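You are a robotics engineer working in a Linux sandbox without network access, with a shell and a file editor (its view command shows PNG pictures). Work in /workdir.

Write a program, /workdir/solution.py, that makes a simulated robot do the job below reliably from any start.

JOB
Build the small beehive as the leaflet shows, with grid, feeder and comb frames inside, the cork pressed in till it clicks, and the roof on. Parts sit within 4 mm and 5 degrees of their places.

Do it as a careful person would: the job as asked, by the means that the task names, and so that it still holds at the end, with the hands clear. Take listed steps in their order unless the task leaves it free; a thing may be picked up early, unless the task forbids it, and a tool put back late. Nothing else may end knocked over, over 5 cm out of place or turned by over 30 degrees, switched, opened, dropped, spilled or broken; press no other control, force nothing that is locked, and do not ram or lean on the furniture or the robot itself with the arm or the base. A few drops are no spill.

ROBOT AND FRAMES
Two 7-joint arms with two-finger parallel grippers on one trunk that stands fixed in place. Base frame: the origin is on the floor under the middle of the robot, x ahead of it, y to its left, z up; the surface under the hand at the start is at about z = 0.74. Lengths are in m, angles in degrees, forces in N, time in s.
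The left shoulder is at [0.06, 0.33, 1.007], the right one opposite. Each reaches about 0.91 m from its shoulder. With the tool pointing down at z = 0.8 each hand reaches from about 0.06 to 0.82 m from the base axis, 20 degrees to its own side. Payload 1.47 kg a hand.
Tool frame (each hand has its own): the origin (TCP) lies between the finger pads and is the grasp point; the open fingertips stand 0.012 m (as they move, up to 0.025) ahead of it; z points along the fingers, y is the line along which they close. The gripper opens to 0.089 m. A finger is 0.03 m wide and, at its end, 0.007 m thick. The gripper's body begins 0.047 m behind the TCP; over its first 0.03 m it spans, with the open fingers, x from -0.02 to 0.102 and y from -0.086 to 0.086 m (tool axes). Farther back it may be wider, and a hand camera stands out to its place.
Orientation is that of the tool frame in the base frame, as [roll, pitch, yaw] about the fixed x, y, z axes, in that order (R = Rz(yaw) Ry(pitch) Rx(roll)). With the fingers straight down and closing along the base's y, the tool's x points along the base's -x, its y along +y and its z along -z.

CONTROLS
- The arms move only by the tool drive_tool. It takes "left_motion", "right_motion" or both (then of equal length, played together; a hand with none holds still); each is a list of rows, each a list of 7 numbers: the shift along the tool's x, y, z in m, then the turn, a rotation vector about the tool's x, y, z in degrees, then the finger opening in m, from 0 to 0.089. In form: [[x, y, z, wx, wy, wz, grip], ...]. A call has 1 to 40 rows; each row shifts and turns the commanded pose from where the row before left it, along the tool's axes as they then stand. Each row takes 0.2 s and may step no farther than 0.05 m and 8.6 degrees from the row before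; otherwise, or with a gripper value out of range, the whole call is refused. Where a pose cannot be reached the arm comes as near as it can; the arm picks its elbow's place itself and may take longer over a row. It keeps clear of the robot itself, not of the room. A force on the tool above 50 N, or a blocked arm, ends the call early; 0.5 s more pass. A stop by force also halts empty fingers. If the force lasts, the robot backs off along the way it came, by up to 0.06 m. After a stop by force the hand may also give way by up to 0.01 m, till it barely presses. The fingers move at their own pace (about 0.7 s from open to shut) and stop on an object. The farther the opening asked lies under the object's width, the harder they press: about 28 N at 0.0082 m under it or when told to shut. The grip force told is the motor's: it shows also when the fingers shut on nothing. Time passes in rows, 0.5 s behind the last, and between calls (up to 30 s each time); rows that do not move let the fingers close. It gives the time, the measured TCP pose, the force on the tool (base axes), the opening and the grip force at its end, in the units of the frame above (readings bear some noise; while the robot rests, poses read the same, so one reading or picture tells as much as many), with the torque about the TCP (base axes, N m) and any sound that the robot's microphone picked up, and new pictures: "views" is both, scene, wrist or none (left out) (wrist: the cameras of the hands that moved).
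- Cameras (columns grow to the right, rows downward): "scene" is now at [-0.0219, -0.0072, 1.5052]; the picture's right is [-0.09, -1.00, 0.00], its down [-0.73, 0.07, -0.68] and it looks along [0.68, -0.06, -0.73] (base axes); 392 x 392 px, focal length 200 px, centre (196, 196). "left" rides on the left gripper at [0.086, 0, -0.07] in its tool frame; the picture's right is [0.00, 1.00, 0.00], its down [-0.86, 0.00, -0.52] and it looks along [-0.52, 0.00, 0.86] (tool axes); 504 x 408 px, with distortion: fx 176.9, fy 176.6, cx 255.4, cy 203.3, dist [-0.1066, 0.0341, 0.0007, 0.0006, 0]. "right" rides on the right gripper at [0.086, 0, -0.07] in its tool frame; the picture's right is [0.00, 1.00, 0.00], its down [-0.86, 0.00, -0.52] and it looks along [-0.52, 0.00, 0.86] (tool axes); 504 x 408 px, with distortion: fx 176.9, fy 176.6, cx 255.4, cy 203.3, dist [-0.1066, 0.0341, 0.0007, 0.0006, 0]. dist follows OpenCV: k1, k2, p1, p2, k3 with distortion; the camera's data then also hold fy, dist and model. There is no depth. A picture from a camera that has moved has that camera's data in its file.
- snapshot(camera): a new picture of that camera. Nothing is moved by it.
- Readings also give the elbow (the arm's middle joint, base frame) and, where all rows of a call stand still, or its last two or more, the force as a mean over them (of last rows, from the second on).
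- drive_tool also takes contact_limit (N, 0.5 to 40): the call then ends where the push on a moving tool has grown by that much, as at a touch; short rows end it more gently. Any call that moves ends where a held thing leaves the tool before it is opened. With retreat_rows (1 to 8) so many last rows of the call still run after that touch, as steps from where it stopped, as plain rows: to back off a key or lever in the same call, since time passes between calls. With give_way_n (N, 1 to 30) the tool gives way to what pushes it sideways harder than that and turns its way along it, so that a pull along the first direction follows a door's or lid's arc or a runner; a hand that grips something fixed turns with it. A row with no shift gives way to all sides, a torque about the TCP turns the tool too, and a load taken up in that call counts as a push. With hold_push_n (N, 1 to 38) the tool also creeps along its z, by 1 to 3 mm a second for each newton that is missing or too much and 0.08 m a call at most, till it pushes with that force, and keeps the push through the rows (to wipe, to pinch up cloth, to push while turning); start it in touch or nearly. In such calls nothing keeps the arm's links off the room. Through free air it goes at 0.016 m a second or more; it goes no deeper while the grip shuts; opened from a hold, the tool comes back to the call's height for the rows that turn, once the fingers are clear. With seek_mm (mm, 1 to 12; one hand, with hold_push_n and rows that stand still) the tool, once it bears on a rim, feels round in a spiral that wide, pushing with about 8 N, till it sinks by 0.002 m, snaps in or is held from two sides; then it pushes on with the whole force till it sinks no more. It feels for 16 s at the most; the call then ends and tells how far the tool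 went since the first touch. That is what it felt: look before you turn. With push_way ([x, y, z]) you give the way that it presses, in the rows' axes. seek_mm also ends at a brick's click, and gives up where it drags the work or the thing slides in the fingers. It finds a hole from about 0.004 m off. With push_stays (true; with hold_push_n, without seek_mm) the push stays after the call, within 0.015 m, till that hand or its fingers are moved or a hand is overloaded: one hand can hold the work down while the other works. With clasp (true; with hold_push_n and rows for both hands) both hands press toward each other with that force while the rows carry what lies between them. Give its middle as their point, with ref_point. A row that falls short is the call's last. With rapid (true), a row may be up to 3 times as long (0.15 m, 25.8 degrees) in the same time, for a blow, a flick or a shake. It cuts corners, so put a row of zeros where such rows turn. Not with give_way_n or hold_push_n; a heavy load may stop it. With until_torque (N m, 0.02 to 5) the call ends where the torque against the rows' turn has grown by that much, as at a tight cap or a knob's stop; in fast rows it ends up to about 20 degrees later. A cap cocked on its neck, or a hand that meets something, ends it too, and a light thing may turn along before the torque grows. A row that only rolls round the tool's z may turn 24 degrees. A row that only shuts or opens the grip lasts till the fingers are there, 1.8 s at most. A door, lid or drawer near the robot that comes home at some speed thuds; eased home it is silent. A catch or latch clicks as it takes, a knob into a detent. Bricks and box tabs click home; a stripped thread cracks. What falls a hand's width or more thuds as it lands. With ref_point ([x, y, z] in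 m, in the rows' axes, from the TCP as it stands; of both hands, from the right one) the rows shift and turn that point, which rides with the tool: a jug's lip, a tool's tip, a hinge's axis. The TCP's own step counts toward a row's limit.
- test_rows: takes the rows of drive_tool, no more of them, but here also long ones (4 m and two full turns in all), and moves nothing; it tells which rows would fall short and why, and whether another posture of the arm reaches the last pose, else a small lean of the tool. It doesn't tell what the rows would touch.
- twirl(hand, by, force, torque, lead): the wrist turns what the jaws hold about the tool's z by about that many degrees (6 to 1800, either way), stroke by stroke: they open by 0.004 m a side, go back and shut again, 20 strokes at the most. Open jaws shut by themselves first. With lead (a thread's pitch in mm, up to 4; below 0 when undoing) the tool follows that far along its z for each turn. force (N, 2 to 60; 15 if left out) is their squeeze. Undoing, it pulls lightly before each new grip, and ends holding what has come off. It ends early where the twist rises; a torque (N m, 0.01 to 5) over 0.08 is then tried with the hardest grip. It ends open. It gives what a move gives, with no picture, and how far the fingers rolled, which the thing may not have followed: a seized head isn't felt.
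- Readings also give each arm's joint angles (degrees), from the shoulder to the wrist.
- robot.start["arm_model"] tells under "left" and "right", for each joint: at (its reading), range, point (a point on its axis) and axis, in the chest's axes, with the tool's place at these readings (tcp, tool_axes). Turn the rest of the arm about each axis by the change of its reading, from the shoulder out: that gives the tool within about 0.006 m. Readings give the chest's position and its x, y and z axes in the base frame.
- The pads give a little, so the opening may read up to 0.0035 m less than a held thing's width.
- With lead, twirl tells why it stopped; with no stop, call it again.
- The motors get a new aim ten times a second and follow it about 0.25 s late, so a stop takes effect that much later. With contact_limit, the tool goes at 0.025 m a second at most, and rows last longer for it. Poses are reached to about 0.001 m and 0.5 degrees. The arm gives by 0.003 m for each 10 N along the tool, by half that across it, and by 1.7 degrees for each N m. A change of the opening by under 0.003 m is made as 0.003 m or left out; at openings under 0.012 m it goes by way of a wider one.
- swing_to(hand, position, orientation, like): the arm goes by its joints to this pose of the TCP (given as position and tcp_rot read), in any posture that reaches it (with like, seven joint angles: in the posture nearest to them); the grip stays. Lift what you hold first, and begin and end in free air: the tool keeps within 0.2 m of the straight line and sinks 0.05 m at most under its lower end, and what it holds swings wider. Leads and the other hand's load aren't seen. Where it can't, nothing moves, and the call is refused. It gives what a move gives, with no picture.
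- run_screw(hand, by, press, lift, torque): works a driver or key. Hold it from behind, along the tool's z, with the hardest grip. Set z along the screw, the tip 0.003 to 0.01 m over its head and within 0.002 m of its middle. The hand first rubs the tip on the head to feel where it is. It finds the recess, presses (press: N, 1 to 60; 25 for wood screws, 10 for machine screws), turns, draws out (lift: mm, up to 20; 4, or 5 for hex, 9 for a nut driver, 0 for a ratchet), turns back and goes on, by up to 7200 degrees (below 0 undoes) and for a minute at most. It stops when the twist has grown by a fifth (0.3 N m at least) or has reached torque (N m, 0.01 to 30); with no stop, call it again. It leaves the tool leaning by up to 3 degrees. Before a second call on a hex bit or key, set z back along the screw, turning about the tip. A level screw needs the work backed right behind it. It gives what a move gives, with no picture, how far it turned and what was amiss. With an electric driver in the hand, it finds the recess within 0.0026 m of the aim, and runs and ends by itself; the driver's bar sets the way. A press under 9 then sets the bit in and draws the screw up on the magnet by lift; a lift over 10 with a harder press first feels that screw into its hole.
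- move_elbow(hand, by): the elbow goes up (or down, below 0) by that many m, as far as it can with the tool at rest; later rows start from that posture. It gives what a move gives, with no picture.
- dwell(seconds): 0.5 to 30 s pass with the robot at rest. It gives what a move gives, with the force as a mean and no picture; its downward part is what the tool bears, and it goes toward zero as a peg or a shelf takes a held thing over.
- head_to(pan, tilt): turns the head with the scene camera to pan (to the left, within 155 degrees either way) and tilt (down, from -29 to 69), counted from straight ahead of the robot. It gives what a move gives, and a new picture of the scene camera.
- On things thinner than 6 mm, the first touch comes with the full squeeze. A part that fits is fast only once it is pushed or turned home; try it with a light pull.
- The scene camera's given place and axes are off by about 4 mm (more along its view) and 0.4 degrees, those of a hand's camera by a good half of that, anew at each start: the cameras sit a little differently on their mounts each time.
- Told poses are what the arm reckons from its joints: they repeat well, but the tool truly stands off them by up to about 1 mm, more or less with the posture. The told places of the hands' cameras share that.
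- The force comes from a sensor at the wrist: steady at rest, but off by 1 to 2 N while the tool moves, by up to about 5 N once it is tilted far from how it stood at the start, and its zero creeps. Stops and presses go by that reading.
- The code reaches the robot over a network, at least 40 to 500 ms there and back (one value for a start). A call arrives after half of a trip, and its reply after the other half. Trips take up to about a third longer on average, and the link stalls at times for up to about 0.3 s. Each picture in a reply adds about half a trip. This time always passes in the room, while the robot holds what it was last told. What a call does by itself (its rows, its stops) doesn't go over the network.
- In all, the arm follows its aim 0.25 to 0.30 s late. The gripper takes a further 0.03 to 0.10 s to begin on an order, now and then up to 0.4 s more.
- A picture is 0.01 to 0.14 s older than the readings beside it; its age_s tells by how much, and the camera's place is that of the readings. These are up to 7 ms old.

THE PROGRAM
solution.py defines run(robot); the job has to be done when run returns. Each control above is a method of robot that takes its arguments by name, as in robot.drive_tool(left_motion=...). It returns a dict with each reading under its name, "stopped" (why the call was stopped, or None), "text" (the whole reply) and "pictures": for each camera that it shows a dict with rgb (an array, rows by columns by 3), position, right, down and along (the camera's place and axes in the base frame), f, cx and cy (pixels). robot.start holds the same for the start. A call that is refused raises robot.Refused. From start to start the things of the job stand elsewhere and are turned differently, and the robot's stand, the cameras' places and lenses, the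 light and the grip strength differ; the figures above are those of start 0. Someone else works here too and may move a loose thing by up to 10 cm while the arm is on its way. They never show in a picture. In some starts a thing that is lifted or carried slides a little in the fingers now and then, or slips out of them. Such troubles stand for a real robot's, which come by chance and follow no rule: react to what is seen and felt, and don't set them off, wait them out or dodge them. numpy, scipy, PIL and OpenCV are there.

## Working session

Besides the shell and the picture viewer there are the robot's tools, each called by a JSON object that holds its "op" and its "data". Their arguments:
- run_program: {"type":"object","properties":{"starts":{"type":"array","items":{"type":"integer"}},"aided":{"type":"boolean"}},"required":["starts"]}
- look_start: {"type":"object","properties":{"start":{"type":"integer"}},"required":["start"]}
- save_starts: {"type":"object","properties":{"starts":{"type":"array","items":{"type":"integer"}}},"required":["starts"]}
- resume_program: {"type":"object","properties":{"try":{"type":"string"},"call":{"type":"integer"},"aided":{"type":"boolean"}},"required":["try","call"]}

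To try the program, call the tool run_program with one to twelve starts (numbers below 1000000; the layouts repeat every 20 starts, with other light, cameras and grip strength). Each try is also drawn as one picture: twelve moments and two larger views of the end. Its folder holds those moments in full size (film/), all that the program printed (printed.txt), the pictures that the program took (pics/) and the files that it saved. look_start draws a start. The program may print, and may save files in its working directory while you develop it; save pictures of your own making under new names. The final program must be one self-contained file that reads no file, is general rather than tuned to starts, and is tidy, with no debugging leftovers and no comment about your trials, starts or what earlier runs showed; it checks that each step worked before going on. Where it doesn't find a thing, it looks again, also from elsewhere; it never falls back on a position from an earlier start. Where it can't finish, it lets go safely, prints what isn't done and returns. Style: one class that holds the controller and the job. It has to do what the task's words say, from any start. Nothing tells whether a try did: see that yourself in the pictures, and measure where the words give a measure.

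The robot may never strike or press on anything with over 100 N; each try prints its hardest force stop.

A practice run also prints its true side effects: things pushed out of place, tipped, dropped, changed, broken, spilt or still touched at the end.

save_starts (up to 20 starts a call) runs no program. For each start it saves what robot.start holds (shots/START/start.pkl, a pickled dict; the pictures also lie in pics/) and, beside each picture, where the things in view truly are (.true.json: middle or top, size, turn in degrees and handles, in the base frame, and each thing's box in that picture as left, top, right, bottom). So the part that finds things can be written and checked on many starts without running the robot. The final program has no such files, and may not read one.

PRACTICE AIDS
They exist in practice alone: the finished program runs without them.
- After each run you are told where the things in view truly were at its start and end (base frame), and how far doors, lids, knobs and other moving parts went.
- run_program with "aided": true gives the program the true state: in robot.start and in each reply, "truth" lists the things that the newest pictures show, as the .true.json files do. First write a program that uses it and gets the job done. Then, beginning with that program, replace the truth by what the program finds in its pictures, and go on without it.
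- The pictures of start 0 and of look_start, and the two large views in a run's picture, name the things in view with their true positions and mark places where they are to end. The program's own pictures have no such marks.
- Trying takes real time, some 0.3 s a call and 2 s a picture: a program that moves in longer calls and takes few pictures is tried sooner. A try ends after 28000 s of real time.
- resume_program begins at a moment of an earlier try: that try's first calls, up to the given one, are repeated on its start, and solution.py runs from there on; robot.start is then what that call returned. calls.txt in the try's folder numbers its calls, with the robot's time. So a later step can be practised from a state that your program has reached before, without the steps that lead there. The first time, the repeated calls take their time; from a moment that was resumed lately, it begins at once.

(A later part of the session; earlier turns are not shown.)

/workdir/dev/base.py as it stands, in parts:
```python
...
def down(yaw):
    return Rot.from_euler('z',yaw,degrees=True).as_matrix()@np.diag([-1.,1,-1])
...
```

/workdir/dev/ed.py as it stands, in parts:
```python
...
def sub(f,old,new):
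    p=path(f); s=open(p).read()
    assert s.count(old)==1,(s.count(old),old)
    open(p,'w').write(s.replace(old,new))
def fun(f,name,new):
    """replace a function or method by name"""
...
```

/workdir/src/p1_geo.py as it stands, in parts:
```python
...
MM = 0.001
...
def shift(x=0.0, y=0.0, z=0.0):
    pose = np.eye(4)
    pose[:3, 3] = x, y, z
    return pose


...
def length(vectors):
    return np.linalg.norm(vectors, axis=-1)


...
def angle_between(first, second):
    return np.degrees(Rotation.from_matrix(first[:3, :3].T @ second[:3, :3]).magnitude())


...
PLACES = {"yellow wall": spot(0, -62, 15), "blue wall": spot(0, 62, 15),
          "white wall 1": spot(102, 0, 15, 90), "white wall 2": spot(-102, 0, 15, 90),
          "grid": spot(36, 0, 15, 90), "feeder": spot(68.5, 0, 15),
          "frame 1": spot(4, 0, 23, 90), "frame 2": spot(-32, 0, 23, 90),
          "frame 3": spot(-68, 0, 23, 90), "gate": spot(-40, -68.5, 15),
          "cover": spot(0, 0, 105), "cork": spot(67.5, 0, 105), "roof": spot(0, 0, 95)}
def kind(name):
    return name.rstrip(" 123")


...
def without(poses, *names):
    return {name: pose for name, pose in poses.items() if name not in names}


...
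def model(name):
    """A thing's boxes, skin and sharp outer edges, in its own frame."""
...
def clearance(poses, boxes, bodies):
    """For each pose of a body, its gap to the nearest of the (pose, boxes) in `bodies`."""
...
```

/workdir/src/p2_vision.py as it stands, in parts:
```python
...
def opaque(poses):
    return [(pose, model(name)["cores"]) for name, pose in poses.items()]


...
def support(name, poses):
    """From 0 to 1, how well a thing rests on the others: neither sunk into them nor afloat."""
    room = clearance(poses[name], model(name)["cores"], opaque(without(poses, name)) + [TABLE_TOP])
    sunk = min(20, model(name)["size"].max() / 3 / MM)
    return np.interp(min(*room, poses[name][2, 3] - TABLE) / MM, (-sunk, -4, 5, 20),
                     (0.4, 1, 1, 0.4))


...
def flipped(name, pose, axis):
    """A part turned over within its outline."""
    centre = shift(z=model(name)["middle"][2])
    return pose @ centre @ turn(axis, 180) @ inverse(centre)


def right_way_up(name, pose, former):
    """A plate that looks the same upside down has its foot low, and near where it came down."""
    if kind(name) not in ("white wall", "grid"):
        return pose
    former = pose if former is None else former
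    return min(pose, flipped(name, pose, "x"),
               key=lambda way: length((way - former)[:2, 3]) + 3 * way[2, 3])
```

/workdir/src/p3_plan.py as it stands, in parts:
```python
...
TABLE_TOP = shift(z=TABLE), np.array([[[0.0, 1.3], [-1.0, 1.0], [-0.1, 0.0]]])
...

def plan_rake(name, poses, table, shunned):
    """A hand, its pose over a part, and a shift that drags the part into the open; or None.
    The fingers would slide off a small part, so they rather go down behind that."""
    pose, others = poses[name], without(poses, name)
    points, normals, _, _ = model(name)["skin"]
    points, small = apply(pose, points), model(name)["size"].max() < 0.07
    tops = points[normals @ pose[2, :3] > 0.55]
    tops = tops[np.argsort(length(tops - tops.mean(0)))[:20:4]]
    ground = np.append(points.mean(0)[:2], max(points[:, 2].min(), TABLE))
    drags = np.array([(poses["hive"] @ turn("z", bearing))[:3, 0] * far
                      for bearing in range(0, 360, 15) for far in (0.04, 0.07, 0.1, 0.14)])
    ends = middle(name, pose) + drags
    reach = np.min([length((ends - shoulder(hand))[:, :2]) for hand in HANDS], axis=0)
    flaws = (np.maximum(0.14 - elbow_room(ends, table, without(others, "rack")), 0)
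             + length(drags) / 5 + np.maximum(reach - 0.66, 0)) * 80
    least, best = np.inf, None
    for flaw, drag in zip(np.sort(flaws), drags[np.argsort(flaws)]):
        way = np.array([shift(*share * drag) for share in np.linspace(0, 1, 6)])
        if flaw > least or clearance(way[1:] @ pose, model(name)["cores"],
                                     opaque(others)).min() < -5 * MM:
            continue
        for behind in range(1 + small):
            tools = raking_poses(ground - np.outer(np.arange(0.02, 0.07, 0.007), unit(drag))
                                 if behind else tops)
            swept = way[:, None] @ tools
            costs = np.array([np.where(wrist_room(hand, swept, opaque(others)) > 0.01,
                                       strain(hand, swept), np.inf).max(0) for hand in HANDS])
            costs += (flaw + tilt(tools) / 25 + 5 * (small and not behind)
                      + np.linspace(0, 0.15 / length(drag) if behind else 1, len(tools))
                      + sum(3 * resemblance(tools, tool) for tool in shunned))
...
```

```bash
cd /workdir && sed -n 1760,2067p solution.py
```

```text
            if (inverse(self.tool(hand)) @ aim(0))[2, 3] > 3 * MM:
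                raise Blocked(f"the fingers have met something on their way to the {name}")
        self.set_fingers(hand, grip.width - 0.012 if grip.width > 0.04 else 0)
        self.opening[hand] = 0.0
        if abs(grip.lean) == SCOOP:
            self.move(hand, shift(z=0.6 * model(name)["size"].max()) @ self.tool(hand), step=0.006)
        if not -0.004 < self.width(hand) - grip.width < 0.002:
            raise Setback(f"the fingers have missed the {name}")
        self.held[hand] = name, inverse(grip.pose), self.width(hand)

    def straddle(self, hand, goal, side):
        """Gets the fingers round a flat plate that is as wide as they open: one goes down beside
        it and pushes it along, and the other is pressed down over the far edge."""
        self.move(hand, shift(z=0.02) @ rolled(goal, side, 8, -5))
        self.drive(hand, [rolled(goal, side, 8, -5)], 0.003, contact_limit=8)
        self.drive(hand, [shift(z=-sink * MM) @ rolled(goal, side, angle, push)
                          for angle, push, sink in STRADDLE_WAY], 0.0015)

    def let_go(self, hand, back):
        """Opens the fingers a little, or rolls them off a wide plate, and draws them back."""
        _, in_hand, width = self.held.pop(hand)
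        self.set_fingers(hand, self.width(hand) + 0.008)
        if width > STRADDLE:
            self.drive(hand, [rolled(self.tool(hand), -np.sign(in_hand[1, 2]), 12, push)
                              for push in (0, -4)], 0.002)
        self.move(hand, shift(*back) @ self.tool(hand), step=0.008)

    def draw_nearer(self, name):
        """Slides the hive floor or the rack a little toward the robot by one of its posts."""
        grip = post_grip(name, self.poses)
        if grip is None:
            raise Setback(f"the {name} is out of reach")
        self.park(OTHER[grip.hand])
        self.take(name, grip)
        self.drawn.add(name)
        with contextlib.suppress(Blocked):
            self.drive(grip.hand, [DRAW @ self.tool(grip.hand)], 0.003)
        self.let_go(grip.hand, 0.05 * UP)

    def rake(self, name):
        """Drags a fallen part into the open, with the fingertips pressed on it or behind it."""
        plan = plan_rake(name, self.poses, self.table, self.shunned)
        if plan is None:
            raise Setback(f"there is no way to fetch the {name}")
        hand, tool, drag = plan
        self.shunned.append(tool)
        self.park(OTHER[hand])
        self.travel(hand, perch(hand, shift(z=0.04) @ tool, self.poses))
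        self.set_fingers(hand, RAKE)
        self.move(hand, tool, contact_limit=6)
        self.drive(hand, [shift(z=-0.02) @ tool], 0.002, contact_limit=5)
        self.drive(hand, [drag @ self.tool(hand)], 0.004, hold_push_n=8,
                   push_way=(-tool[2, :3]).tolist())
        self.drive(hand, [shift(z=0.06) @ self.tool(hand)], 0.01)
        self.poses[name] = drag @ self.poses[name]

    def pick_up(self, name, grip):
        self.park(OTHER[grip.hand])
        self.shunned.append(self.poses[name] @ grip.pose)
        self.take(name, grip)
        self.move(grip.hand, shift(z=0.015) @ self.tool(grip.hand), contact_limit=15)
        self.shunned.pop()
        self.hand_overs = 0
        self.rise(grip.hand, carrying_height(name, self.tool(grip.hand), inverse(grip.pose)))

    def hand_over(self, name, giver, taker):
        """Passes a part on, away from the hive and the table's edge."""
        poses, costs = meetings(giver, taker, MEETING_PLACES)
        costs -= 30 * elbow_room(MEETING_PLACES, self.table,
                                 without(self.poses, "rack", *PLACES))[:, None]
        self.ferry(giver.hand, poses.reshape(-1, 4, 4)[costs.argmin()] @ giver.pose)
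        self.take(name, taker)
        self.let_go(giver.hand, -0.11 * self.tool(giver.hand)[:3, 2])
        self.park(giver.hand)

    def seat(self, name, place):
        """Where a part has to go, given how the parts that guide it truly stand."""
        hive = self.poses["hive"]
        points = [apply(inverse(hive) @ self.poses[guide], np.array([place[0, 3], 0, 0.04]))
                  - apply(PLACES[guide], np.array([place[0, 3], 0, 0.04]))
                  for guide in GUIDES.get(kind(name), [])] or [np.zeros(3)]
        skew = np.degrees((points[0][0] - points[-1][0]) / 0.124)
        return hive @ shift(*np.mean(points, axis=0)[:2]) @ place @ turn("z", skew)

    def sight(self, name, cameras, level, felt_home=False):
        """Measures the hive and the held part.  A touch at the very height of the part's seat
        outweighs a doubtful view of it in the dark of the hive."""
        views = self.look(*cameras)
        if not any(self.measure({"hive": SURE, **levels}, views)
                   for levels in ([{name: CERTAIN}, {}] if felt_home else [{name: level}])):
            raise Setback(f"the {name} or the hive is not where it should be")

    def lower(self, hand, name, seat, push):
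        """Lets a part down till it bears with `push` newtons, slowly at each opening."""
        height = (self.poses[name][2, 3] - seat[2, 3]) / MM
        way = []
        while height > -12:
            nearest = min(abs(height - mark) for mark in [0, *ENTRIES[kind(name)]])
            height -= np.clip(nearest - 2, 1, 5)
            way.append(above(name, seat, height * MM) @ inverse(self.held[hand][1]))
        self.drive(hand, way, contact_limit=push)

    def carry(self, hand, pose):
        """Brings the held part to a pose nearby, unless it touches something first."""
        self.drive(hand, [pose @ inverse(self.held[hand][1])], 0.005, contact_limit=5)

    def in_place(self, name, place, slack=1.0):
        off = inverse(self.seat(name, place)) @ self.poses[name]
        aside = length(middle(name, off)[:2] - model(name)["middle"][:2])
        if name == "cork":
            return self.clicked() or max(aside, off[2, 3]) < 3.6 * MM * slack
        return (aside < 3 * MM * slack and off[2, 3] < 2.5 * MM * slack
                and angle_between(np.eye(4), off) < 2.5 * slack)

    def clicked(self):
        return "snap" in self.sounds or "click" in self.sounds

    def press_cork(self, hand, seat):
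        """Presses on the cork with the shut fingers till it clicks."""
        tools = np.array([pointing_down(*apply(seat, 0.026 * UP), yaw) for yaw in range(0, 360, 15)]
                         ) @ shift(z=-fingertip(0))
        tools = np.vstack([tools @ shift(z=0.025) @ turn("y", lean) @ shift(z=-0.025)
                           for lean in (0, 10, -10)])
        tool = tools[np.argmin(strain(hand, tools) + tilt(tools) / 3
                               + [angle_between(self.tool(hand), tool) / 90 for tool in tools])]
        self.move(hand, shift(z=0.02) @ tool)
        self.set_fingers(hand, 0)
        self.move(hand, shift(z=0.003) @ tool)
        self.drive(hand, [shift(z=-0.028) @ tool], 0.85 * MM, contact_limit=40)
        self.drive(hand, [shift(z=0.04) @ tool], 0.01)
        self.set_fingers(hand, 0.04)
        if not self.clicked():
            raise Setback("the cork has not clicked")

    def put_in(self, name, hand, place):
        def ends():
            seat = self.seat(name, place)
            return np.array([seat, hover(name, seat)]) @ inverse(self.held[hand][1])

        stops = [within_reach(hand, shift(z=0.012) @ ends()[1])]
        if name == "gate":
            stops.insert(0, round_the_corner(self.poses, stops[0], ends()[1] @ self.held[hand][1]))
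        self.ferry(hand, *stops)
        cameras = [hand, self.watch(OTHER[hand], name, self.seat(name, place))]
        self.sight(name, cameras, SURE)
        self.sounds = ""
        height = entry = ENTRIES[kind(name)][0] * MM
        push = 6 if "wall" in name else 4
        for along, across in FEELERS:
            if strain(hand, ends(), margin=2 * MM).max() == np.inf:
                raise Setback(f"the {name} has shifted too far in the fingers")
            seat = self.seat(name, place) @ spot(along, across, 0)
            self.carry(hand, above(name, seat, height + 7 * MM))
            self.carry(hand, above(name, seat, height + 4 * MM))
            self.lower(hand, name, seat, push)
            felt_home = self.in_place(name, place) and (seat - self.poses[name])[2, 3] < 3 * MM
            self.sight(name, cameras, LIKELY, felt_home)
            if self.in_place(name, place, slack=2 if felt_home else 1):
                break
            foot = model(name)["corners"] * [1, 1, 0]
            height = min(apply(inverse(seat) @ self.poses[name], foot)[:, 2].max(), entry)
            if height < entry - 3 * MM:
                push = min(push + 3, 13)
            self.move(hand, shift(z=0.005) @ self.tool(hand))
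        else:
            raise Setback(f"the {name} does not go in")
        self.let_go(hand, 0.05 * UP)
        seat = self.poses[name] = self.seat(name, place)
        if name == "cork" and not self.clicked():
            self.press_cork(hand, seat)
        seen = self.measure({"hive": SURE, name: LIKELY}, self.look(*cameras),
                            **{name: ([name], seat, spread(1, (0.2, 0.7, 0.5)))})
        self.park(OTHER[hand])
        if not seen or not self.in_place(name, place, slack=1.5):
            raise Setback(f"the {name} has not stayed in its place")

    def set_down(self, hand):
        """Puts the held part down on the freest piece of table nearby."""
        self.park(OTHER[hand])
        name, tool = self.held[hand][0], self.tool(hand)
        others = without(self.poses, name)
        foot = np.append(middle(name, self.poses[name])[:2],
                         apply(self.poses[name], model(name)["corners"])[:, 2].min() - 0.02)
        tools = np.array([shift(*place - foot) @ tool for place in self.table])
        room = np.minimum(clearance(tools, hand_boxes(WIDE_OPEN), opaque(others)) + 0.08,
                          elbow_room(self.table, self.table, others))
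        self.travel(hand, tools[np.argmin(strain(hand, tools) - 50 * np.minimum(room, 0.15)
                                          + length(self.table - foot))])
        self.carry(hand, shift(z=-0.045) @ self.poses[name])
        self.let_go(hand, 0.05 * UP)

    # ---- the job

    def choose(self, step):
        """The loose part for this step (one that lies in the hive comes first), the grip to pick
        it up with if there is any, and which of hive floor and rack have to be drawn nearer."""
        names = [name for name in without(self.poses, *self.riders("hive"))
                 if kind(name) == kind(step)]
        if not names:
            raise Setback(f"the {step} has not been seen")
        hive = self.poses["hive"], bounds(model("hive")["cores"])
        names = [name for name in names
                 if gap(self.poses[name], model(name)["cores"], *hive)[0] < 2 * MM] or names
        names.sort(key=lambda name: not has_fallen(self.poses[name]))
        least, best = np.inf, (names[0], None, ())
        for bases in ((), ("hive",), ("rack",), ("rack", "hive")):
            effort = len(bases) * (20 if has_fallen(self.poses[names[0]]) else 6)
            if least < effort or self.drawn.intersection(bases):
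                continue
            moved = {name: DRAW @ pose for base in bases for name, pose in self.poses.items()
                     if name == base or stands_on(name, base, self.poses)}
            for name in names:
                plan = plan_move(name, {**self.poses, **moved}, PLACES[step], shunned=self.shunned)
                if plan.cost + effort < least:
                    least, best = plan.cost + effort, (name, plan.grips[0], bases)
        return best

    def fetch(self, name, grip, bases):
        """Picks a part up, or does the next thing that is needed for that."""
        if bases:
            self.draw_nearer(bases[0])
            self.look_again(name)
        elif grip:
            self.pick_up(name, grip)
        else:
            self.rake(name)
            raise Setback(f"the {name} lay where it could not be gripped")

    def deliver(self, name, place):
        """Hands the held part over as often as it takes, and puts it in."""
        while True:
            (hand, (_, in_hand, width)), = self.held.items()
            plan = plan_move(name, self.poses, place, Grip(hand, inverse(in_hand), width, 0))
            if len(plan.grips) == 1:
                return self.put_in(name, hand, plan.place)
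            if not plan.grips or self.hand_overs >= 3:
                self.set_down(hand)
                raise Setback(f"the {name} has to be picked up anew")
            self.hand_overs += 1
            self.hand_over(name, *plan.grips)

    def is_home(self, name, place):
        return not self.held and (name != "cork" or self.clicked()) and any(
            self.in_place(name, place @ turn("z", twin), slack=1.3)
            for twin in TWINS.get(kind(name), [0]))

    def install(self, step):
        """Does one step of the leaflet, starting over after each setback; gives their number."""
        name, place, troubles = step, PLACES[step], collections.Counter()
        while sum(troubles.values()) < 24 and max(troubles.values(), default=0) < 8:
            try:
                for hand in list(self.held):
                    if kind(self.held[hand][0]) != kind(step):
                        self.set_down(hand)
                if troubles:
                    self.look_again(name)
                if name == "cork" and name in self.poses and not self.held and (
                        troubles or has_fallen(self.poses[name])):
                    self.inspect_cork()
                if not (troubles and self.is_home(name, place)):
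                    while not self.held:
                        name, grip, bases = self.choose(step)
                        self.fetch(name, grip, bases)
                    self.deliver(name, place)
                self.built[step] = name
                return sum(troubles.values())
            except Setback as trouble:
                print(f"Setback: {trouble}.")
                troubles[str(trouble)] += 1
        raise Setback(f"the {step} could not be built in")

    def review(self, last):
        """Strikes off the steps whose parts have been knocked out of the hive during the last
        one.  A lid that has been put on too early is taken off again."""
        views = self.look_round(LOOKOUTS[0])
        if self.find("hive", views):
            knocked = [step for step, name in without(self.built, last).items()
                       if agreement(views, name, self.poses, CERTAIN) < LIKELY
                       and not (self.find(name, views) and self.is_home(name, PLACES[step]))]
            self.built = without(self.built, *knocked)
            if knocked and last in ("cover", "roof"):
                del self.built[last]
                self.fetch(*self.choose(last))

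    def steps_left(self):
        return [step for step in PLACES if step not in self.built]

    def run(self):
        try:
            self.survey()
            for _ in range(2 * len(PLACES)):
                for step in self.steps_left()[:1]:
                    if self.install(step):
                        with contextlib.suppress(Setback):
                            self.review(step)
        except Exception as trouble:  # Whatever went wrong, the hands still have to let go safely.
            print(f"Stopped: {trouble}.")
        print(f"Not done: {', '.join(self.steps_left())}." if self.steps_left()
              else "The hive is built.")
        for hand in list(self.held):
            with contextlib.suppress(Setback):
                self.set_down(hand)
        with contextlib.suppress(Setback):
            self.clear_hands()


def run(robot):
    HiveBuilder(robot).run()
```

```bash
cd /workdir; cat dev/build.sh; cat dev/ed.py; for f in ul u2 u3; do echo "--- $f"; cat dev/$f.py; done; cat runs/059_start420/printed.txt
```

```text
#!/bin/bash
# build.sh dev [statefile] | final
cd /workdir
python3 - "$@" <<'P'
import sys,glob
s='\n\n'.join(open(f).read() for f in sorted(glob.glob('src/p*.py')))
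if sys.argv[1]=='dev':
    s+=open('dev/hook.py').read()
    if len(sys.argv)>2: s+='\nRESUME=%r\n'%open(sys.argv[2],'rb').read()
compile(s,'solution.py','exec')
open('solution.py','w').write(s); print(len(s.split('\n')),'lines')
P
"""tiny edit helper: sub(file, old, new)"""
import re
def path(f): 
    import glob
    return glob.glob(f'/workdir/src/p{f}*.py')[0] if isinstance(f,int) else f
def sub(f,old,new):
    p=path(f); s=open(p).read()
    assert s.count(old)==1,(s.count(old),old)
    open(p,'w').write(s.replace(old,new))
def fun(f,name,new):
    """replace a function or method by name"""
    p=path(f); L=open(p).read().split('\n')
    i=[k for k,l in enumerate(L) if re.match(rf'\s{{0,4}}def {name}\(',l)]; assert len(i)==1,(name,i); i=i[0]
    ind=len(L[i])-len(L[i].lstrip()); j=i+1
    while j<len(L) and (not L[j].strip() or len(L[j])-len(L[j].lstrip())>ind): j+=1
    if new:
        while not L[j-1].strip(): j-=1
    open(p,'w').write('\n'.join(L[:i]+(new.strip('\n').split('\n') if new else [])+L[j:]))
--- ul
"""views and states of unlogged runs"""
from tr import *
import os,copy
from PIL import Image
def state(run,n):
    b=HiveBuilder(type('R',(),dict(start={},Refused=Exception))); vars(b).update(pickle.load(open(f'/workdir/dev/st_{run}_{n}.pkl','rb'))); return b
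def batch(b,run,n):
    F={int(os.path.basename(f).split('_')[0])+.1*('left' in f)+.2*('right' in f):f for f in glob.glob(f'/workdir/runs/{run}/pics/*.png')}; V=[]
    for k in [k for k in sorted(F) if k>=n][1:12]:
        f=F[k]; cam=f.split('_')[-1][:-4]; j=json.load(open(f[:-4]+'.json')); j['rgb']=np.array(Image.open(f).convert('RGB'))
        v=make_view(cam,j,[],b.gains.get(cam,1))
        if cam!='scene':
            T=np.eye(4); T[:3,:3]=np.array([[0,1,0],[-0.8563,0,-0.5165],[-0.5165,0,0.8563]]).T; T[:3,3]=[.086,0,-.07]
            v['hands']=[(v['pose']@inverse(T),hand_boxes(.089)[:-2])]
        V.append({**v,'pose':v['pose']@b.mounts[cam]})
    return V
--- u2
from ul import *
from multiprocessing import Pool
R='059_start420'
def one(k):
    b=state(R,402); P=b.poses; out=''
    if k==0:
        for drop in ([],['frame 3'],['frame 1'],['frame 2']):
            t=time.time(); p=plan_move('grid',without(P,*drop),PLACES['grid']); out+=f"{drop} {p.cost:.1f} {[(g.hand,g.width,round(float(tilt(P['grid']@g.pose)))) for g in p.grips]} {time.time()-t:.0f}s\n"
        h,tool,drag=plan_rake('grid',P,b.table,[]); out+=f"rake {h} tilt {tilt(tool):.0f} drag {drag[:3,3].round(3)} in rack axes {(drag[:3,3]@P['rack'][:3,:3]).round(3)}\n"
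        out+=str(SHAPES['rack'][:4])+str(model('rack')['cores'].shape)+str(model('rack')['boxes'].shape)
    else:
        V=batch(b,R,444); known=without(P,*b.riders('rack'))
        t=time.time(); s,p=search(V,'rack',known,True); out+=f"search {s:.2f} {p6(p)} ag {agreement(V,'rack',{**known,'rack':p}):.2f} sup {support('rack',{**known,'rack':p}):.2f} {time.time()-t:.0f}s\n"
        known=without(known,'grid','gate'); s,p=search(V,'rack',known,True); out+=f"w/o grid {s:.2f} {p6(p)}\n"
    return out
with Pool(2) as P:
    for o in P.imap(one,(0,1)): print(o)
--- u3
from ul import *
import tr
R='059_start420'
b=state(R,402); P=b.poses
def show(n,P):
    p=plan_move(n,P,PLACES[n]); print(n,f"{p.cost:.1f} {[(g.hand,float(g.width),p6(g.pose).tolist()) for g in p.grips]}")
show('frame 3',P)
hf=tr.has_fallen; tr.has_fallen=lambda p:True; show('frame 3',P); tr.has_fallen=hf
print('grid in rack axes',p6(inverse(P['rack'])@P['grid']),(apply(inverse(P['rack'])@P['grid'],model('grid')['corners'])*1000).round()[:8])
for bearing in range(0,360,30):
    d=(P['rack']@turn('z',bearing))[:3,0]*.14
    print(bearing,(clearance(np.array([shift(*s*d) for s in np.linspace(0,1,21)])@P['grid'],model('grid')['cores'],opaque(without(P,'grid')))*1000).round().astype(int), (elbow_room((middle('grid',P['grid'])+d)[None],b.table,without(P,'grid','rack'))*1000).round())
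Setback: the yellow wall has left the fingers.
Setback: the yellow wall has left the fingers.
Setback: the fingers have missed the yellow wall.
Setback: the grid has left the fingers.
Setback: the grid lay where it could not be gripped.
Setback: the fingers have met something on their way to the grid.
Setback: the grid lay where it could not be gripped.
Setback: there is no way to fetch the grid.
Setback: the grid lay where it could not be gripped.
Setback: the grid lay where it could not be gripped.
Setback: the fingers have met something on their way to the grid.
Setback: the grid lay where it could not be gripped.
Setback: the grid lay where it could not be gripped.
Setback: the grid lay where it could not be gripped.
Setback: the grid lay where it could not be gripped.
Stopped: the grid could not be built in.
Not done: grid, feeder, frame 1, frame 2, frame 3, gate, cover, cork, roof.
```

```bash
cd /workdir/dev && export OMP_NUM_THREADS=1 OPENBLAS_NUM_THREADS=1 PYTHONPATH=.:$PYTHONPATH && cat hook.py | head -80; cat tr.py | head -40; time python u3.py; ls ../runs/059_start420 | head -20; sed -n 340,410p ../runs/059_start420/calls.txt | cut -c1-150
```

```text
# ===== dev logging =====
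import pickle, time, traceback, os
np.set_printoptions(suppress=True,linewidth=200)
_LOG=open('log.txt','w'); _N=[0]; _T=[0.0]; _B=[None]; _M=[0]
def log(*a): _LOG.write(f'[{_N[0]} {_T[0]:.0f}s] '+' '.join(str(x) for x in a)+'\n'); _LOG.flush()
def p6(T): return '('+' '.join(f'{v:.1f}' for v in np.r_[T[:3,3]*1000,Rotation.from_matrix(T[:3,:3]).as_rotvec(degrees=True)])+')'
def _wrap(name,after=None,before=None):
    if not hasattr(HiveBuilder,name): return
    f=getattr(HiveBuilder,name)
    def g(self,*a,**k):
        _B[0]=self
        c=before(self,*a,**k) if before else None
        r=f(self,*a,**k)
        if after: after(self,r,c,*a,**k)
        return r
    setattr(HiveBuilder,name,g)
class _Robot:
    def __init__(s,r): s._r=r; s.start=r.start; s.Refused=r.Refused
    def __getattr__(s,n):
        def f(**k):
            _N[0]+=1
            try: r=getattr(s._r,n)(**k)
            except s.Refused as e: log('REFUSED',n,e); raise
            _T[0]=r.get('time_s',_T[0]); _X['last']=n
            if 'right_elbow' in r and _B[0] is not None and _B[0].table is not None:
                tb=_B[0].table.min(0); _X['stack']=min(_X.get('stack',(9,)),(round(float(length(np.maximum(np.array(r['right_elbow'])-[tb[0]-.435,tb[1]+.235,1.125],0))),3),_N[0],r['right_elbow']))
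            if n=='test_rows': log('   test',r['text'][:200].replace('\n',' / ')); return r
            h=k.get('hand') or ('left' if 'left_motion' in k else 'right' if 'right_motion' in k else None)
            odd=[l for l in r['text'].split('\n') if l and not l.startswith(('left_','right_','chest','head pan','time_s','stops so far','left joints allow','right joints allow'))]
            if h: log('   .',n[:5],h[0],len(k.get(h+'_motion',[])),{a:b for a,b in k.items() if np.isscalar(b) and a!='hand'} or '',r[h+'_position'],'F',r[h+'_force'],'M',r[h+'_moment'],'w',r[h+'_grip_width'])
            if r['stopped'] or (odd and n not in('snapshot','head_to')): log('   . !' if len(odd)==1 and 'as much as was asked' in odd[0] else '  !',' / '.join(odd).replace('; the commanded pose now lies on the row\'s line, as far along as the tool got','')[:500],[x for x in r if x not in s.start and not x.startswith(('left','right','stop'))])
            if n=='snapshot': _X.setdefault('truth',[]).append(r.get('truth') or [])
            return r
        return f
_X={}
def _pack(views): return [{**{k:v for k,v in w.items() if k not in('likeness','image')},'image':np.clip(w['image']+.5,0,255).astype(np.uint8)} for w in views]
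def _state(s): return {k:__import__('copy').deepcopy(v) for k,v in vars(s).items() if k not in('robot','reading')}
_ag=agreement; _S={}
def agreement(views,name,poses,*a):
    r=_ag(views,name,poses,*a); _S[name]=r; _S['views']=[v['pose'] for v in views]; _S['poses']=poses; return r
def _m_after(s,r,c,names,views,*a,**k):
    names=list(names)[::-1]
    if len(views)>3: return
    _M[0]+=1
    pickle.dump({'views':_pack(views),'posed':_S['views'],'fitted':_S['poses'],'before':c,'after':_state(s),'names':names,'reading':{k:v for k,v in s.reading.items() if k!='pictures'},'args':(a,k)},open(f'm{_M[0]:03d}.pkl','wb'))
    log(f' m{_M[0]}',''.join(v['camera'][0] for v in views),*[f'| {n} {_S.get(n) or 0:.2f} {p6(inverse(c["poses"][n])@_S["poses"][n])}' for n in names],'' if r else 'FAIL')
_wrap('measure',_m_after,lambda s,*a,**k:_state(s))
def _f_after(s,r,c,name,views,*a,**k):
    if _X.get('fv') is not views:
        _X['fv']=views; _M[0]+=1; pickle.dump({'views':_pack(views),'before':c,'after':_state(s),'names':[name],'args':(a,k),'reading':{k:v for k,v in s.reading.items() if k!='pictures'}},open(f'm{_M[0]:03d}.pkl','wb'))
    log(f' find m{_M[0]}',name,r,p6(s.poses[name]@shift(*model(name)['middle'])) if r else '',f'{_ag(views,name,s.poses) or 0:.2f}' if r else '')
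_wrap('find',_f_after,lambda s,*a,**k:_state(s))
_wrap('calibrate',lambda s,r,c,v:log(' mounts',*[p6(m) for m in s.mounts.values()]))
_wrap('lower',lambda s,r,c,h,n,seat,*a,**k:log(' lower',n,'from',c,'to',p6(inverse(seat)@s.poses[n]),'F',s.reading[h+'_force']),lambda s,h,n,seat,*a,**k:p6(inverse(seat)@s.poses[n]))
_TN={'hive floor':'hive','yellow hive wall':'yellow wall','blue hive wall':'blue wall','white hive wall':'white wall','red queen grid':'grid','comb frame':'frame','green entrance gate':'gate','bee feeder':'feeder','inner cover':'cover','hive roof':'roof','cork':'cork'}
def _truth(s,n,place):
    th=sum(_X.get('truth',[])[-2:],[]); H=[t for t in th if t['name']=='hive floor']; P=[t for t in th if _TN.get(t['name'])==kind(n)]
    if not H or not P: return '-'
    h=s.poses['hive'].copy(); h[:3,3]=np.array(H[0]['centre'])-h[:3,:3]@model('hive')['middle']; h[2,3]=TABLE
    t=min(P,key=lambda t:length(np.array(t['centre'])-middle(n,s.poses[n])))
    return f"{((apply(inverse(h@place),np.array(t['centre']))-model(n)['middle'])*1000).round(1)} yaw {(t['yaw']-H[0]['yaw']+45)%90-45:.0f} tilt {t.get('tilt')}"
_wrap('in_place',lambda s,r,c,n,place,slack=1:log('INPLACE' if 1<slack<2 else ' seated' if _X.get('last')=='snapshot' else ' felt',n,r,p6(inverse(s.poses['hive']@place)@s.poses[n]),'truth',_truth(s,n,place)))
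_wrap('take',lambda s,r,c,n,g:log(' took',n,'w',s.width(g.hand),'force',s.reading[g.hand+'_grasp_force']))
def _step(s,step,*a):
    if len(s.built)>LAST: raise Setback('enough')
    log('STEP',step,'cpu',round(time.process_time())); pickle.dump(_state(s),open(f'state{_N[0]}.pkl','wb'))
_wrap('install',None,_step)
_wrap('review',lambda s,r,c,step:log('REVIEW',step,'left',s.steps_left()))
_pm=plan_move
def plan_move(name,poses,place,*a,**k):
    p=_pm(name,poses,place,*a,**k)
    log(' plan',name,f'{p.cost:.1f}',*[f'{g.hand} w{g.width*1000:.0f} lean{g.lean} {p6(g.pose)}' for g in p.grips]); return p
_cp=cork_pose
def cork_pose(views,poses):
    p=_cp(views,poses); _M[0]+=1; st={**_state(_B[0]),'poses':{**poses,'cork':p}}
    pickle.dump({'views':_pack(views),'before':_state(_B[0]),'after':st},open(f'm{_M[0]:03d}.pkl','wb')); log(f' inspect m{_M[0]}',len(views),p6(p@shift(z=.012)),'axis',p[:3,2].round(2),f"{_ag(views,'cork',st['poses']):.2f}"); return p
_lr=low_route
def low_route(hand,*a):
"""dev helpers: load the sources, truth poses"""
import sys,glob,json,pickle,time
sys.path.insert(0,'/workdir/dev')
import vis
for f in sorted(glob.glob('/workdir/src/p*.py')): exec(compile(open(f).read(),f,'exec'))
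NAMES={'hive floor':'hive','yellow hive wall':'yellow wall','blue hive wall':'blue wall','white hive wall':'white wall','red queen grid':'grid','comb frame':'frame','green entrance gate':'gate','bee feeder':'feeder','inner cover':'cover','hive roof':'roof','cork':'cork','panel board':'rack','leaflet':'leaflet'}
def truth_poses(things):
    out={};seen=set();cnt={}
    for t in things:
        k=(t['name'],tuple(t['centre']))
        if k in seen or t['name'] not in NAMES: continue
        seen.add(k); n=NAMES[t['name']]
        if n in('white wall','frame'): cnt[n]=cnt.get(n,0)+1; n+=f' {cnt[n]}'
        R=turn('z',t['yaw'])
        if n=='leaflet': R=R@shift(0,-0.018,0)@turn('x',-30)
        if n=='gate':
            if t['tilt'] in(90,83): continue
            R=R@turn('x',t['tilt'])
        out[n]=shift(*t['centre'])@R@shift(*-model(n)['middle'])
    return out
def shot(s):
    d=pickle.load(open(f'/workdir/shots/{s}/start.pkl','rb'))
    th=sum([json.load(open(f'/workdir/shots/{s}/pics/000_{c}.true.json'))['things'] for c in('scene','right','left')],[])
    tools={}
    for h in HANDS:
        T=shift(*d[h+'_position']); T[:3,:3]=Rotation.from_euler('xyz',d[h+'_tcp_rot'],degrees=True).as_matrix(); tools[h]=T
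    V=[make_view(c,p,[(tools[h],hand_boxes(0.089)[:-2] if h==c else hand_boxes(0.089)) for h in HANDS]) for c,p in d['pictures'].items()]
    return V,truth_poses(th)
def overlay(v,poses,f=2,names=None,crop=None):
    im=vis.up(np.clip(v['image'],0,255).astype(np.uint8),f); pts=[]
    for n in names or poses:
        e=model(n)['edges'][visible_edges(v,n,poses)]; u=project(v,apply(poses[n],e[:,0])); pts+=list(u)
        for a in u:
            x,y=np.round((a+0.5)*f-0.5).astype(int); im[y:y+1+(f>2),x:x+1+(f>2)]=(255,0,255)
    if crop:
        c=((np.min(pts,0)+np.max(pts,0))/2*f).astype(int) if pts else np.array([250*f,200*f]); w,h=crop; x=np.clip(c[0]-w//2,0,im.shape[1]-w); y=np.clip(c[1]-h//2,0,im.shape[0]-h); im=im[y:y+h,x:x+w]
    return im if v['camera']=='scene' else im[::-1,::-1]
def p6(T): return np.round(np.r_[T[:3,3]*1000,Rotation.from_matrix(T[:3,:3]).as_rotvec(degrees=True)],1)
np.set_printoptions(suppress=True,linewidth=170)
def pic_view(p):
frame 3 inf []
frame 3 inf []
grid in rack axes [-75.2 -79.2  14.8  33.6  -0.6  -0.7] [[-132.  -81.   13.]
 [-133. -130.   87.]
 [-132.  -76.   16.]
 [-133. -125.   90.]
 [ -18.  -83.   14.]
 [ -19. -132.   88.]
 [ -18.  -78.   17.]
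 [ -19. -127.   91.]]
0 [-4 -4 -4 -4 -4 -4 -4 -4 -4 -4 -4 -4 -4 -4 -4 -4 -4 -4 -4 -4 -4] [20.]
30 [ -4  -3  -6  -9  -6  -4  -7  -8 -12 -18 -24 -26 -23 -20 -17 -14 -11  -8  -5  -4  -4] [24.]
60 [-4 -5 -7 -4 -8 -3 -2 -2 -2 -3 -4 -4 -6 -6 -4 -8 -3 -2 -2 -2 -2] [77.]
90 [-4 -6 -6 -7 -5 -2 -2 -2 -2 -2 -4 -7 -3 -8 -3 -2 -2 -2 -2 -2 -3] [116.]
120 [-4 -5 -7 -4 -8 -3 -2 -2 -2 -2 -2 -2 -6 -6 -3 -8 -3 -2 -2 -2 -2] [126.]
150 [-4 -3 -6 -9 -6 -3 -6 -8 -5 -2 -2 -2 -2 -2 -2 -2 -2 -2 -2 -2 -2] [107.]
180 [-4 -4 -4 -4 -4 -4 -4 -4 -4 -4 -4 -4 -4 -4 -4 -4 -4 -2 -2  2  9] [79.]
210 [ -4  -5  -8 -11 -14 -17 -20 -23 -26 -24 -21 -18 -15 -12  -9  -6  -8  -3  -2  -2  -2] [74.]
240 [ -4  -7 -12 -17 -22 -25 -20 -15 -10  -7  -5  -2  -2  -2  -1   3   9  15  21  27  33] [25.]
270 [ -4  -8 -14 -19 -22 -16 -10  -8  -8  -4  -2  -2  -2   2   9  16  23  30  37  44  51] [-6.]
300 [ -4  -8 -12 -17 -22 -23 -20 -15 -10  -6  -6  -2  -2  -2  -1   2   8  15  21  27  33] [0.]
330 [ -4  -6  -9 -12 -14 -17 -20 -23 -26 -24 -21 -18 -16 -13 -10  -7  -8  -6  -3  -2  -2] [34.]
calls.txt
film
film.png
pics
printed.txt
solution.py
340 731.6 s snapshot
341 734.9 s drive_tool
342 737.8 s swing_to
343 741.1 s drive_tool
344 742.4 s drive_tool
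345 744.5 s swing_to
346 746.0 s swing_to
347 749.4 s drive_tool
348 749.5 s snapshot
349 751.0 s drive_tool
350 753.1 s drive_tool
351 753.2 s snapshot
352 755.9 s drive_tool
353 756.9 s drive_tool
354 758.1 s drive_tool
355 760.6 s drive_tool
356 761.6 s drive_tool
357 764.2 s drive_tool
358 765.6 s drive_tool
359 767.9 s swing_to
360 769.0 s head_to
361 769.0 s snapshot
362 771.5 s swing_to
363 771.5 s snapshot
364 774.0 s swing_to
365 774.0 s snapshot
366 776.2 s swing_to
367 776.2 s snapshot
368 779.1 s swing_to
369 779.1 s snapshot
370 782.6 s swing_to
371 786.0 s swing_to
372 786.1 s snapshot
373 789.5 s drive_tool
374 791.8 s swing_to
375 794.6 s swing_to
376 794.6 s snapshot
377 797.1 s swing_to
378 797.1 s snapshot
379 799.9 s swing_to
380 800.0 s snapshot
381 802.8 s swing_to
382 802.8 s snapshot
383 806.3 s swing_to
384 809.9 s swing_to
385 809.9 s snapshot
386 812.7 s drive_tool
387 814.9 s swing_to
388 847.5 s swing_to
389 850.2 s swing_to
390 852.8 s swing_to
391 855.4 s drive_tool
392 856.8 s drive_tool
393 861.8 s drive_tool
394 864.5 s drive_tool
395 872.5 s drive_tool
396 874.3 s drive_tool
397 876.9 s drive_tool
398 878.2 s drive_tool
399 880.0 s swing_to
400 881.1 s head_to
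401 881.1 s snapshot
402 884.5 s swing_to
403 887.9 s swing_to
404 887.9 s snapshot
405 890.3 s swing_to
406 890.4 s snapshot
407 893.1 s swing_to
408 893.2 s snapshot
409 896.8 s swing_to
410 896.9 s snapshot
real	0m5.258s
user	0m4.623s
sys	0m0.352s
```

```bash
cd /workdir/dev && export OMP_NUM_THREADS=1 OPENBLAS_NUM_THREADS=1 PYTHONPATH=.:$PYTHONPATH && diff -r ../src src_bak19 && echo "src == bak19"; sed -n 80,140p hook.py; grep -n "support(" ../src/*.py; cat v26.py; ls st_*.pkl
```

```text
src == bak19
def low_route(hand,*a):
    w=_lr(hand,*a); log(' route',None if w is None else len(w)); return w
_wrap('swing',None,lambda s,h,g:distance(s.tool(h),g)<0.004 and angle_between(s.tool(h),g)<3 and log(' drift',(posture(h,g)['joints']-s.reading[h+'_joint angles']).round()))
def _la(s,*a): pickle.dump(_state(s),open(f'state{_N[0]}.pkl','wb'))
_wrap('look_again',None,_la)
_si=Setback.__init__
def _sinit(self,*a): _si(self,*a); log('SETBACK',*a)
Setback.__init__=_sinit
RESUME=None; LOOK=True; LAST=99
def run(robot):
    b=HiveBuilder(_Robot(robot))
    if RESUME:
        vars(b).update(pickle.loads(RESUME)); b.built=b.built if isinstance(b.built,dict) else dict(zip(PLACES,b.built)); HiveBuilder.survey=lambda s:(s.look_again(list(PLACES)[len(s.built)]),len(s.built)==11 and s.inspect_cork()) if LOOK else None
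    try: b.run()
    except Exception: log(traceback.format_exc()); print(traceback.format_exc()[-600:])
    log('END',list(b.built.values()),'cpu',round(time.process_time()),'stack',_X.get('stack'))
../src/p2_vision.py:314:def support(name, poses):
../src/p2_vision.py:445:        score = agreement(views, name, fitted) * support(name, fitted)
../src/p4_job.py:262:            score = agreement(views, name, self.poses) * support(name, known)
"""rake plans on recorded cases: v26.py RUN:call:name .. (state files before the next look_again)"""
from tr import *
import re
from multiprocessing import Pool
def one(a):
    r,c,name=a.split(':'); name=name.replace('_',' ')
    L=open(f'/workdir/runs/{r}/log.txt').read().split('\n')
    k=[i for i,l in enumerate(L) if l.startswith(f'[{c} ')][0]
    f=[l for l in L[:k] if 'find' in l and f' {name} True' in l][-1]; m=re.search(r'find m(\d+)',f)[1]
    st=pickle.load(open(f'/workdir/runs/{r}/m{int(m):03d}.pkl','rb'))['after']; P=st['poses']
    ins=[l for l in L[:k] if ' inspect m' in l and int(re.search(r'inspect m(\d+)',l)[1])>int(m)]
    v=np.array(re.search(r'True \(([^)]*)\)',f)[1].split(),float)
    P[name]=nudge([*v[:3]*MM,*np.radians(v[3:])])@shift(*-model(name)['middle'])
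    if ins: P=pickle.load(open(f"/workdir/runs/{r}/m{int(re.search(r'inspect m(\d+)',ins[-1])[1]):03d}.pkl",'rb'))['after']['poses']
    t=time.process_time(); p=plan_rake(name,P,st['table'],[]); t=time.process_time()-t
    step=[s for s in PLACES if kind(s)==kind(name)][0]
    out=f"{a} at {(middle(name,P[name])*1000).round()} now {plan_move(name,P,PLACES[step]).cost:.1f} "
    if p is None: return out+'NONE'
    h,tool,drag=p; tip=(tool@shift(z=fingertip(RAKE)))[:3,3]
    Q={**P,name:drag@P[name]}
    return out+f"{h} tilt {tilt(tool):.0f} tip {((tip-middle(name,P[name]))*1000).round()} drag {(drag[:2,3]*1000).round()} after {plan_move(name,Q,PLACES[step]).cost:.1f} {t:.0f}s"
if __name__=='__main__':
    with Pool(2) as P:
        for x in P.imap(one,sys.argv[1:]): print(x,flush=True)
st_059_start420_402.pkl
st_059_start420_444.pkl
```

```bash
cd /workdir/dev && export OMP_NUM_THREADS=1 OPENBLAS_NUM_THREADS=1 PYTHONPATH=.:$PYTHONPATH && grep -l "could not be gripped" ../runs/*/log.txt | while read f; do r=$(basename $(dirname $f)); grep "SETBACK.*could not be gripped" $f | head -2 | sed -E "s/^\[([0-9]+) .*the (.*) lay where.*/$r:\1:\2/; s/ /_/g"; done > /tmp/rakes.txt; wc -l /tmp/rakes.txt; tail -40 /tmp/rakes.txt | tr '\n' ' '
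```

```text
38 /tmp/rakes.txt
024_start11:574:gate 024_start3:409:gate 024_start3:449:gate 024_start8:501:cover 024_start8:540:cover 024_start9:465:cover 024_start9:505:cover 033_start10:119:blue_wall 033_start10:204:blue_wall 033_start2:286:white_wall_2 033_start2:759:gate 033_start4:651:roof 033_start4:690:roof 033_start5:737:gate 033_start5:819:gate 045_start122:780:cork 045_start122:841:cork 049_start315:232:white_wall_1 049_start315:358:white_wall_1 053_start511:523:gate 053_start511:563:gate 053_start516:394:feeder 055_start529:520:gate 055_start529:561:gate 055_start531:201:white_wall_2 055_start533:749:cork 055_start533:813:cork 055_start539:550:gate 056_start542:42:gate 056_start542:120:cork 056_start544:135:gate 056_start549:174:gate 056_start551:315:cork 056_start551:378:cork 056_start553:278:cork 057_start572:766:cork 057_start572:821:cork 057_start574:304:grid 
```

```bash
cd /workdir/dev && export OMP_NUM_THREADS=1 OPENBLAS_NUM_THREADS=1 PYTHONPATH=.:$PYTHONPATH && tail -23 /tmp/rakes.txt > /tmp/rakes2.txt && sed -i 's/for x in P.imap(one,sys.argv\[1:\])/for x in P.imap(safe,sys.argv[1:])/; s/^if __name__/def safe(a):\n    try: return one(a)\n    except Exception as e: return f"{a} ERR {e!r}"\nif __name__/' v26.py && time python v26.py $(cat /tmp/rakes2.txt) | tee /tmp/rake_before.txt
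```

```text
045_start122:780:cork at [ 516. -250.  754.] now 6.7 right tilt 0 tip [-14.  31.   1.] drag [ 18. -36.] after 7.1 1s
045_start122:841:cork at [ 520. -272.  755.] now 7.1 right tilt 0 tip [-7. 40.  1.] drag [  8. -39.] after 7.1 1s
049_start315:232:white_wall_1 at [521.  99. 772.] now inf right tilt 0 tip [-1.  4. 16.] drag [21. 34.] after 12.7 0s
049_start315:358:white_wall_1 at [521. 130. 772.] now inf left tilt 0 tip [-1.  4. 16.] drag [29. 27.] after 12.9 0s
053_start511:523:gate at [577.  39. 750.] now 14.5 left tilt 44 tip [ 72. -17.  13.] drag [-100.    9.] after 7.0 2s
053_start511:563:gate at [576.  43. 750.] now 14.7 left tilt 44 tip [ 72. -17.  13.] drag [-70.   6.] after 18.3 4s
053_start516:394:feeder at [ 374. -152.  766.] now inf left tilt 0 tip [-10.  -5.  38.] drag [-39.  -9.] after 10.6 0s
055_start529:520:gate at [819. 245. 754.] now inf left tilt 44 tip [ 64. -41.   9.] drag [-110.   86.] after 7.3 1s
055_start529:561:gate at [800. 229. 755.] now inf left tilt 22 tip [18.  2. 23.] drag [-84. 112.] after 7.2 1s
055_start531:201:white_wall_2 at [838. 354. 744.] now inf left tilt 22 tip [14.  5. 22.] drag [-113.   82.] after 12.0 0s
055_start533:749:cork at [774.  39. 755.] now inf left tilt 44 tip [ 25. -45.  11.] drag [-35.  61.] after inf 1s
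055_start533:813:cork at [778.  67. 752.] now inf left tilt 22 tip [15.  1. 30.] drag [-97.  26.] after 6.9 1s
055_start539:550:gate at [758. 205. 752.] now inf left tilt 44 tip [ 30. -44.  10.] drag [-49.  87.] after 12.4 1s
056_start542:42:gate ERR TypeError("'NoneType' object is not subscriptable")
056_start542:120:cork at [ 786. -638.  752.] now inf right tilt 44 tip [45. -2. 10.] drag [-140.    8.] after 7.3 0s
056_start544:135:gate at [844. 313. 745.] now inf left tilt 44 tip [ 61. -41.  17.] drag [-83.  56.] after 6.6 2s
056_start549:174:gate at [792. 178. 746.] now inf left tilt 44 tip [15. 61. 17.] drag [ -6. -40.] after inf 7s
056_start551:315:cork at [ 791. -117.  752.] now inf right tilt 22 tip [13.  8. 30.] drag [ -47. -132.] after 6.5 3s
056_start551:378:cork at [ 791. -117.  752.] now inf right tilt 22 tip [13.  8. 30.] drag [ -47. -132.] after 6.2 3s
056_start553:278:cork at [ 768. -448.  752.] now inf right tilt 22 tip [ 30. -60.   6.] drag [-10.  39.] after inf 5s
057_start572:766:cork at [546. -29. 753.] now inf left tilt 44 tip [ 57. -11.  11.] drag [-40.   1.] after inf 34s
057_start572:821:cork at [535. -28. 752.] now inf left tilt 44 tip [ 64. -11.  11.] drag [-40.   1.] after inf 34s
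057_start574:304:grid at [ 502. -167.  743.] now inf left tilt 0 tip [ 4. -3. 15.] drag [31. 25.] after inf 0s
real	3m17.555s
user	6m11.691s
sys	0m12.289s
```

```bash
cd /workdir/dev && export OMP_NUM_THREADS=1 OPENBLAS_NUM_THREADS=1 PYTHONPATH=.:$PYTHONPATH && python - <<'P'
from ed import *
sub(2,'''    """From 0 to 1, how well a thing rests on the others: neither sunk into them nor afloat."""
    room = clearance(poses[name], model(name)["cores"], opaque(without(poses, name)) + [TABLE_TOP])
''','''    """From 0 to 1, how well a thing rests on the others: neither sunk into them nor afloat.
    Hive floor and rack take the parts along when they move, so these say nothing about them."""
    others = without(poses, name, *PLACES if name in ("hive", "rack") else ())
    room = clearance(poses[name], model(name)["cores"], opaque(others) + [TABLE_TOP])
''')
fun(2,'right_way_up','''
def right_way_up(name, pose, former):
    """Tells look-alike poses apart.  The rack has not been turned end for end; a plate has its
    foot low, and near where it came down."""
    former = pose if former is None else former
    if name == "rack":
        return min(pose, flipped(name, pose, "z"), key=lambda way: angle_between(way, former))
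    if kind(name) not in ("white wall", "grid"):
        return pose
    return min(pose, flipped(name, pose, "x"),
               key=lambda way: length((way - former)[:2, 3]) + 3 * way[2, 3])
''')
sub(3,'''        way = np.array([shift(*share * drag) for share in np.linspace(0, 1, 6)])
        if flaw > least or clearance(way[1:] @ pose, model(name)["cores"],
                                     opaque(others)).min() < -5 * MM:
            continue
''','''        if flaw > least or snags(name, poses, drag):
            continue
        way = np.array([shift(*share * drag) for share in np.linspace(0, 1, 6)])
''')
sub(3,'''def plan_rake(''','''def snags(name, poses, drag):
    """Whether a part would run into something, and take that along, if it were dragged."""
    way = np.array([shift(*share * drag) for share in np.linspace(0, 1, 25)]) @ poses[name]
    room = clearance(way, model(name)["cores"], opaque(without(poses, name)))
    return room.min() < min(room[0] - MM, -5 * MM)


def plan_rake(''')
P
time python u2.py; time python v26.py $(cat /tmp/rakes2.txt) > /tmp/rake_after.txt; diff <(sed 's/ [0-9]*s$//' /tmp/rake_before.txt) <(sed 's/ [0-9]*s$//' /tmp/rake_after.txt)
```

```text
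[] inf [] 3s
['frame 3'] 1.7 [('right', np.float64(0.006), 36)] 2s
['frame 1'] inf [] 2s
['frame 2'] inf [] 2s
rake left tilt 0 drag [0.032 0.136 0.   ] in rack axes [-0.14   0.008  0.   ]
[('walnut', array([[-0.1495,  0.1495],
       [-0.1645,  0.1645],
       [ 0.    ,  0.015 ]]), False), ('walnut', array([[-0.114, -0.106],
       [ 0.086,  0.094],
       [ 0.015,  0.063]]), False), ('walnut', array([[-0.043 ,  0.123 ],
       [ 0.0749,  0.0802],
       [ 0.015 ,  0.026 ]]), False), ('walnut', array([[-0.043 ,  0.123 ],
       [ 0.1399,  0.1452],
       [ 0.015 ,  0.026 ]]), False)](20, 3, 2)(20, 3, 2)
search 0.72 [ 590.6  225.3  740.    -0.    -0.  -106.2] ag 0.72 sup 1.00 22s
w/o grid 0.59 [591.4 225.1 740.    0.    0.   74.1]

10c10
< 055_start531:201:white_wall_2 at [838. 354. 744.] now inf left tilt 22 tip [14.  5. 22.] drag [-113.   82.] after 12.0
---
> 055_start531:201:white_wall_2 at [838. 354. 744.] now inf left tilt 22 tip [14.  5. 22.] drag [-81.  59.] after 12.7
real	1m23.529s
user	1m32.250s
sys	0m3.137s

real	3m8.277s
user	5m56.208s
sys	0m10.304s
```

```bash
cd /workdir && dev/build.sh dev dev/st_059_start420_402.pkl
```

```text
2176 lines
```

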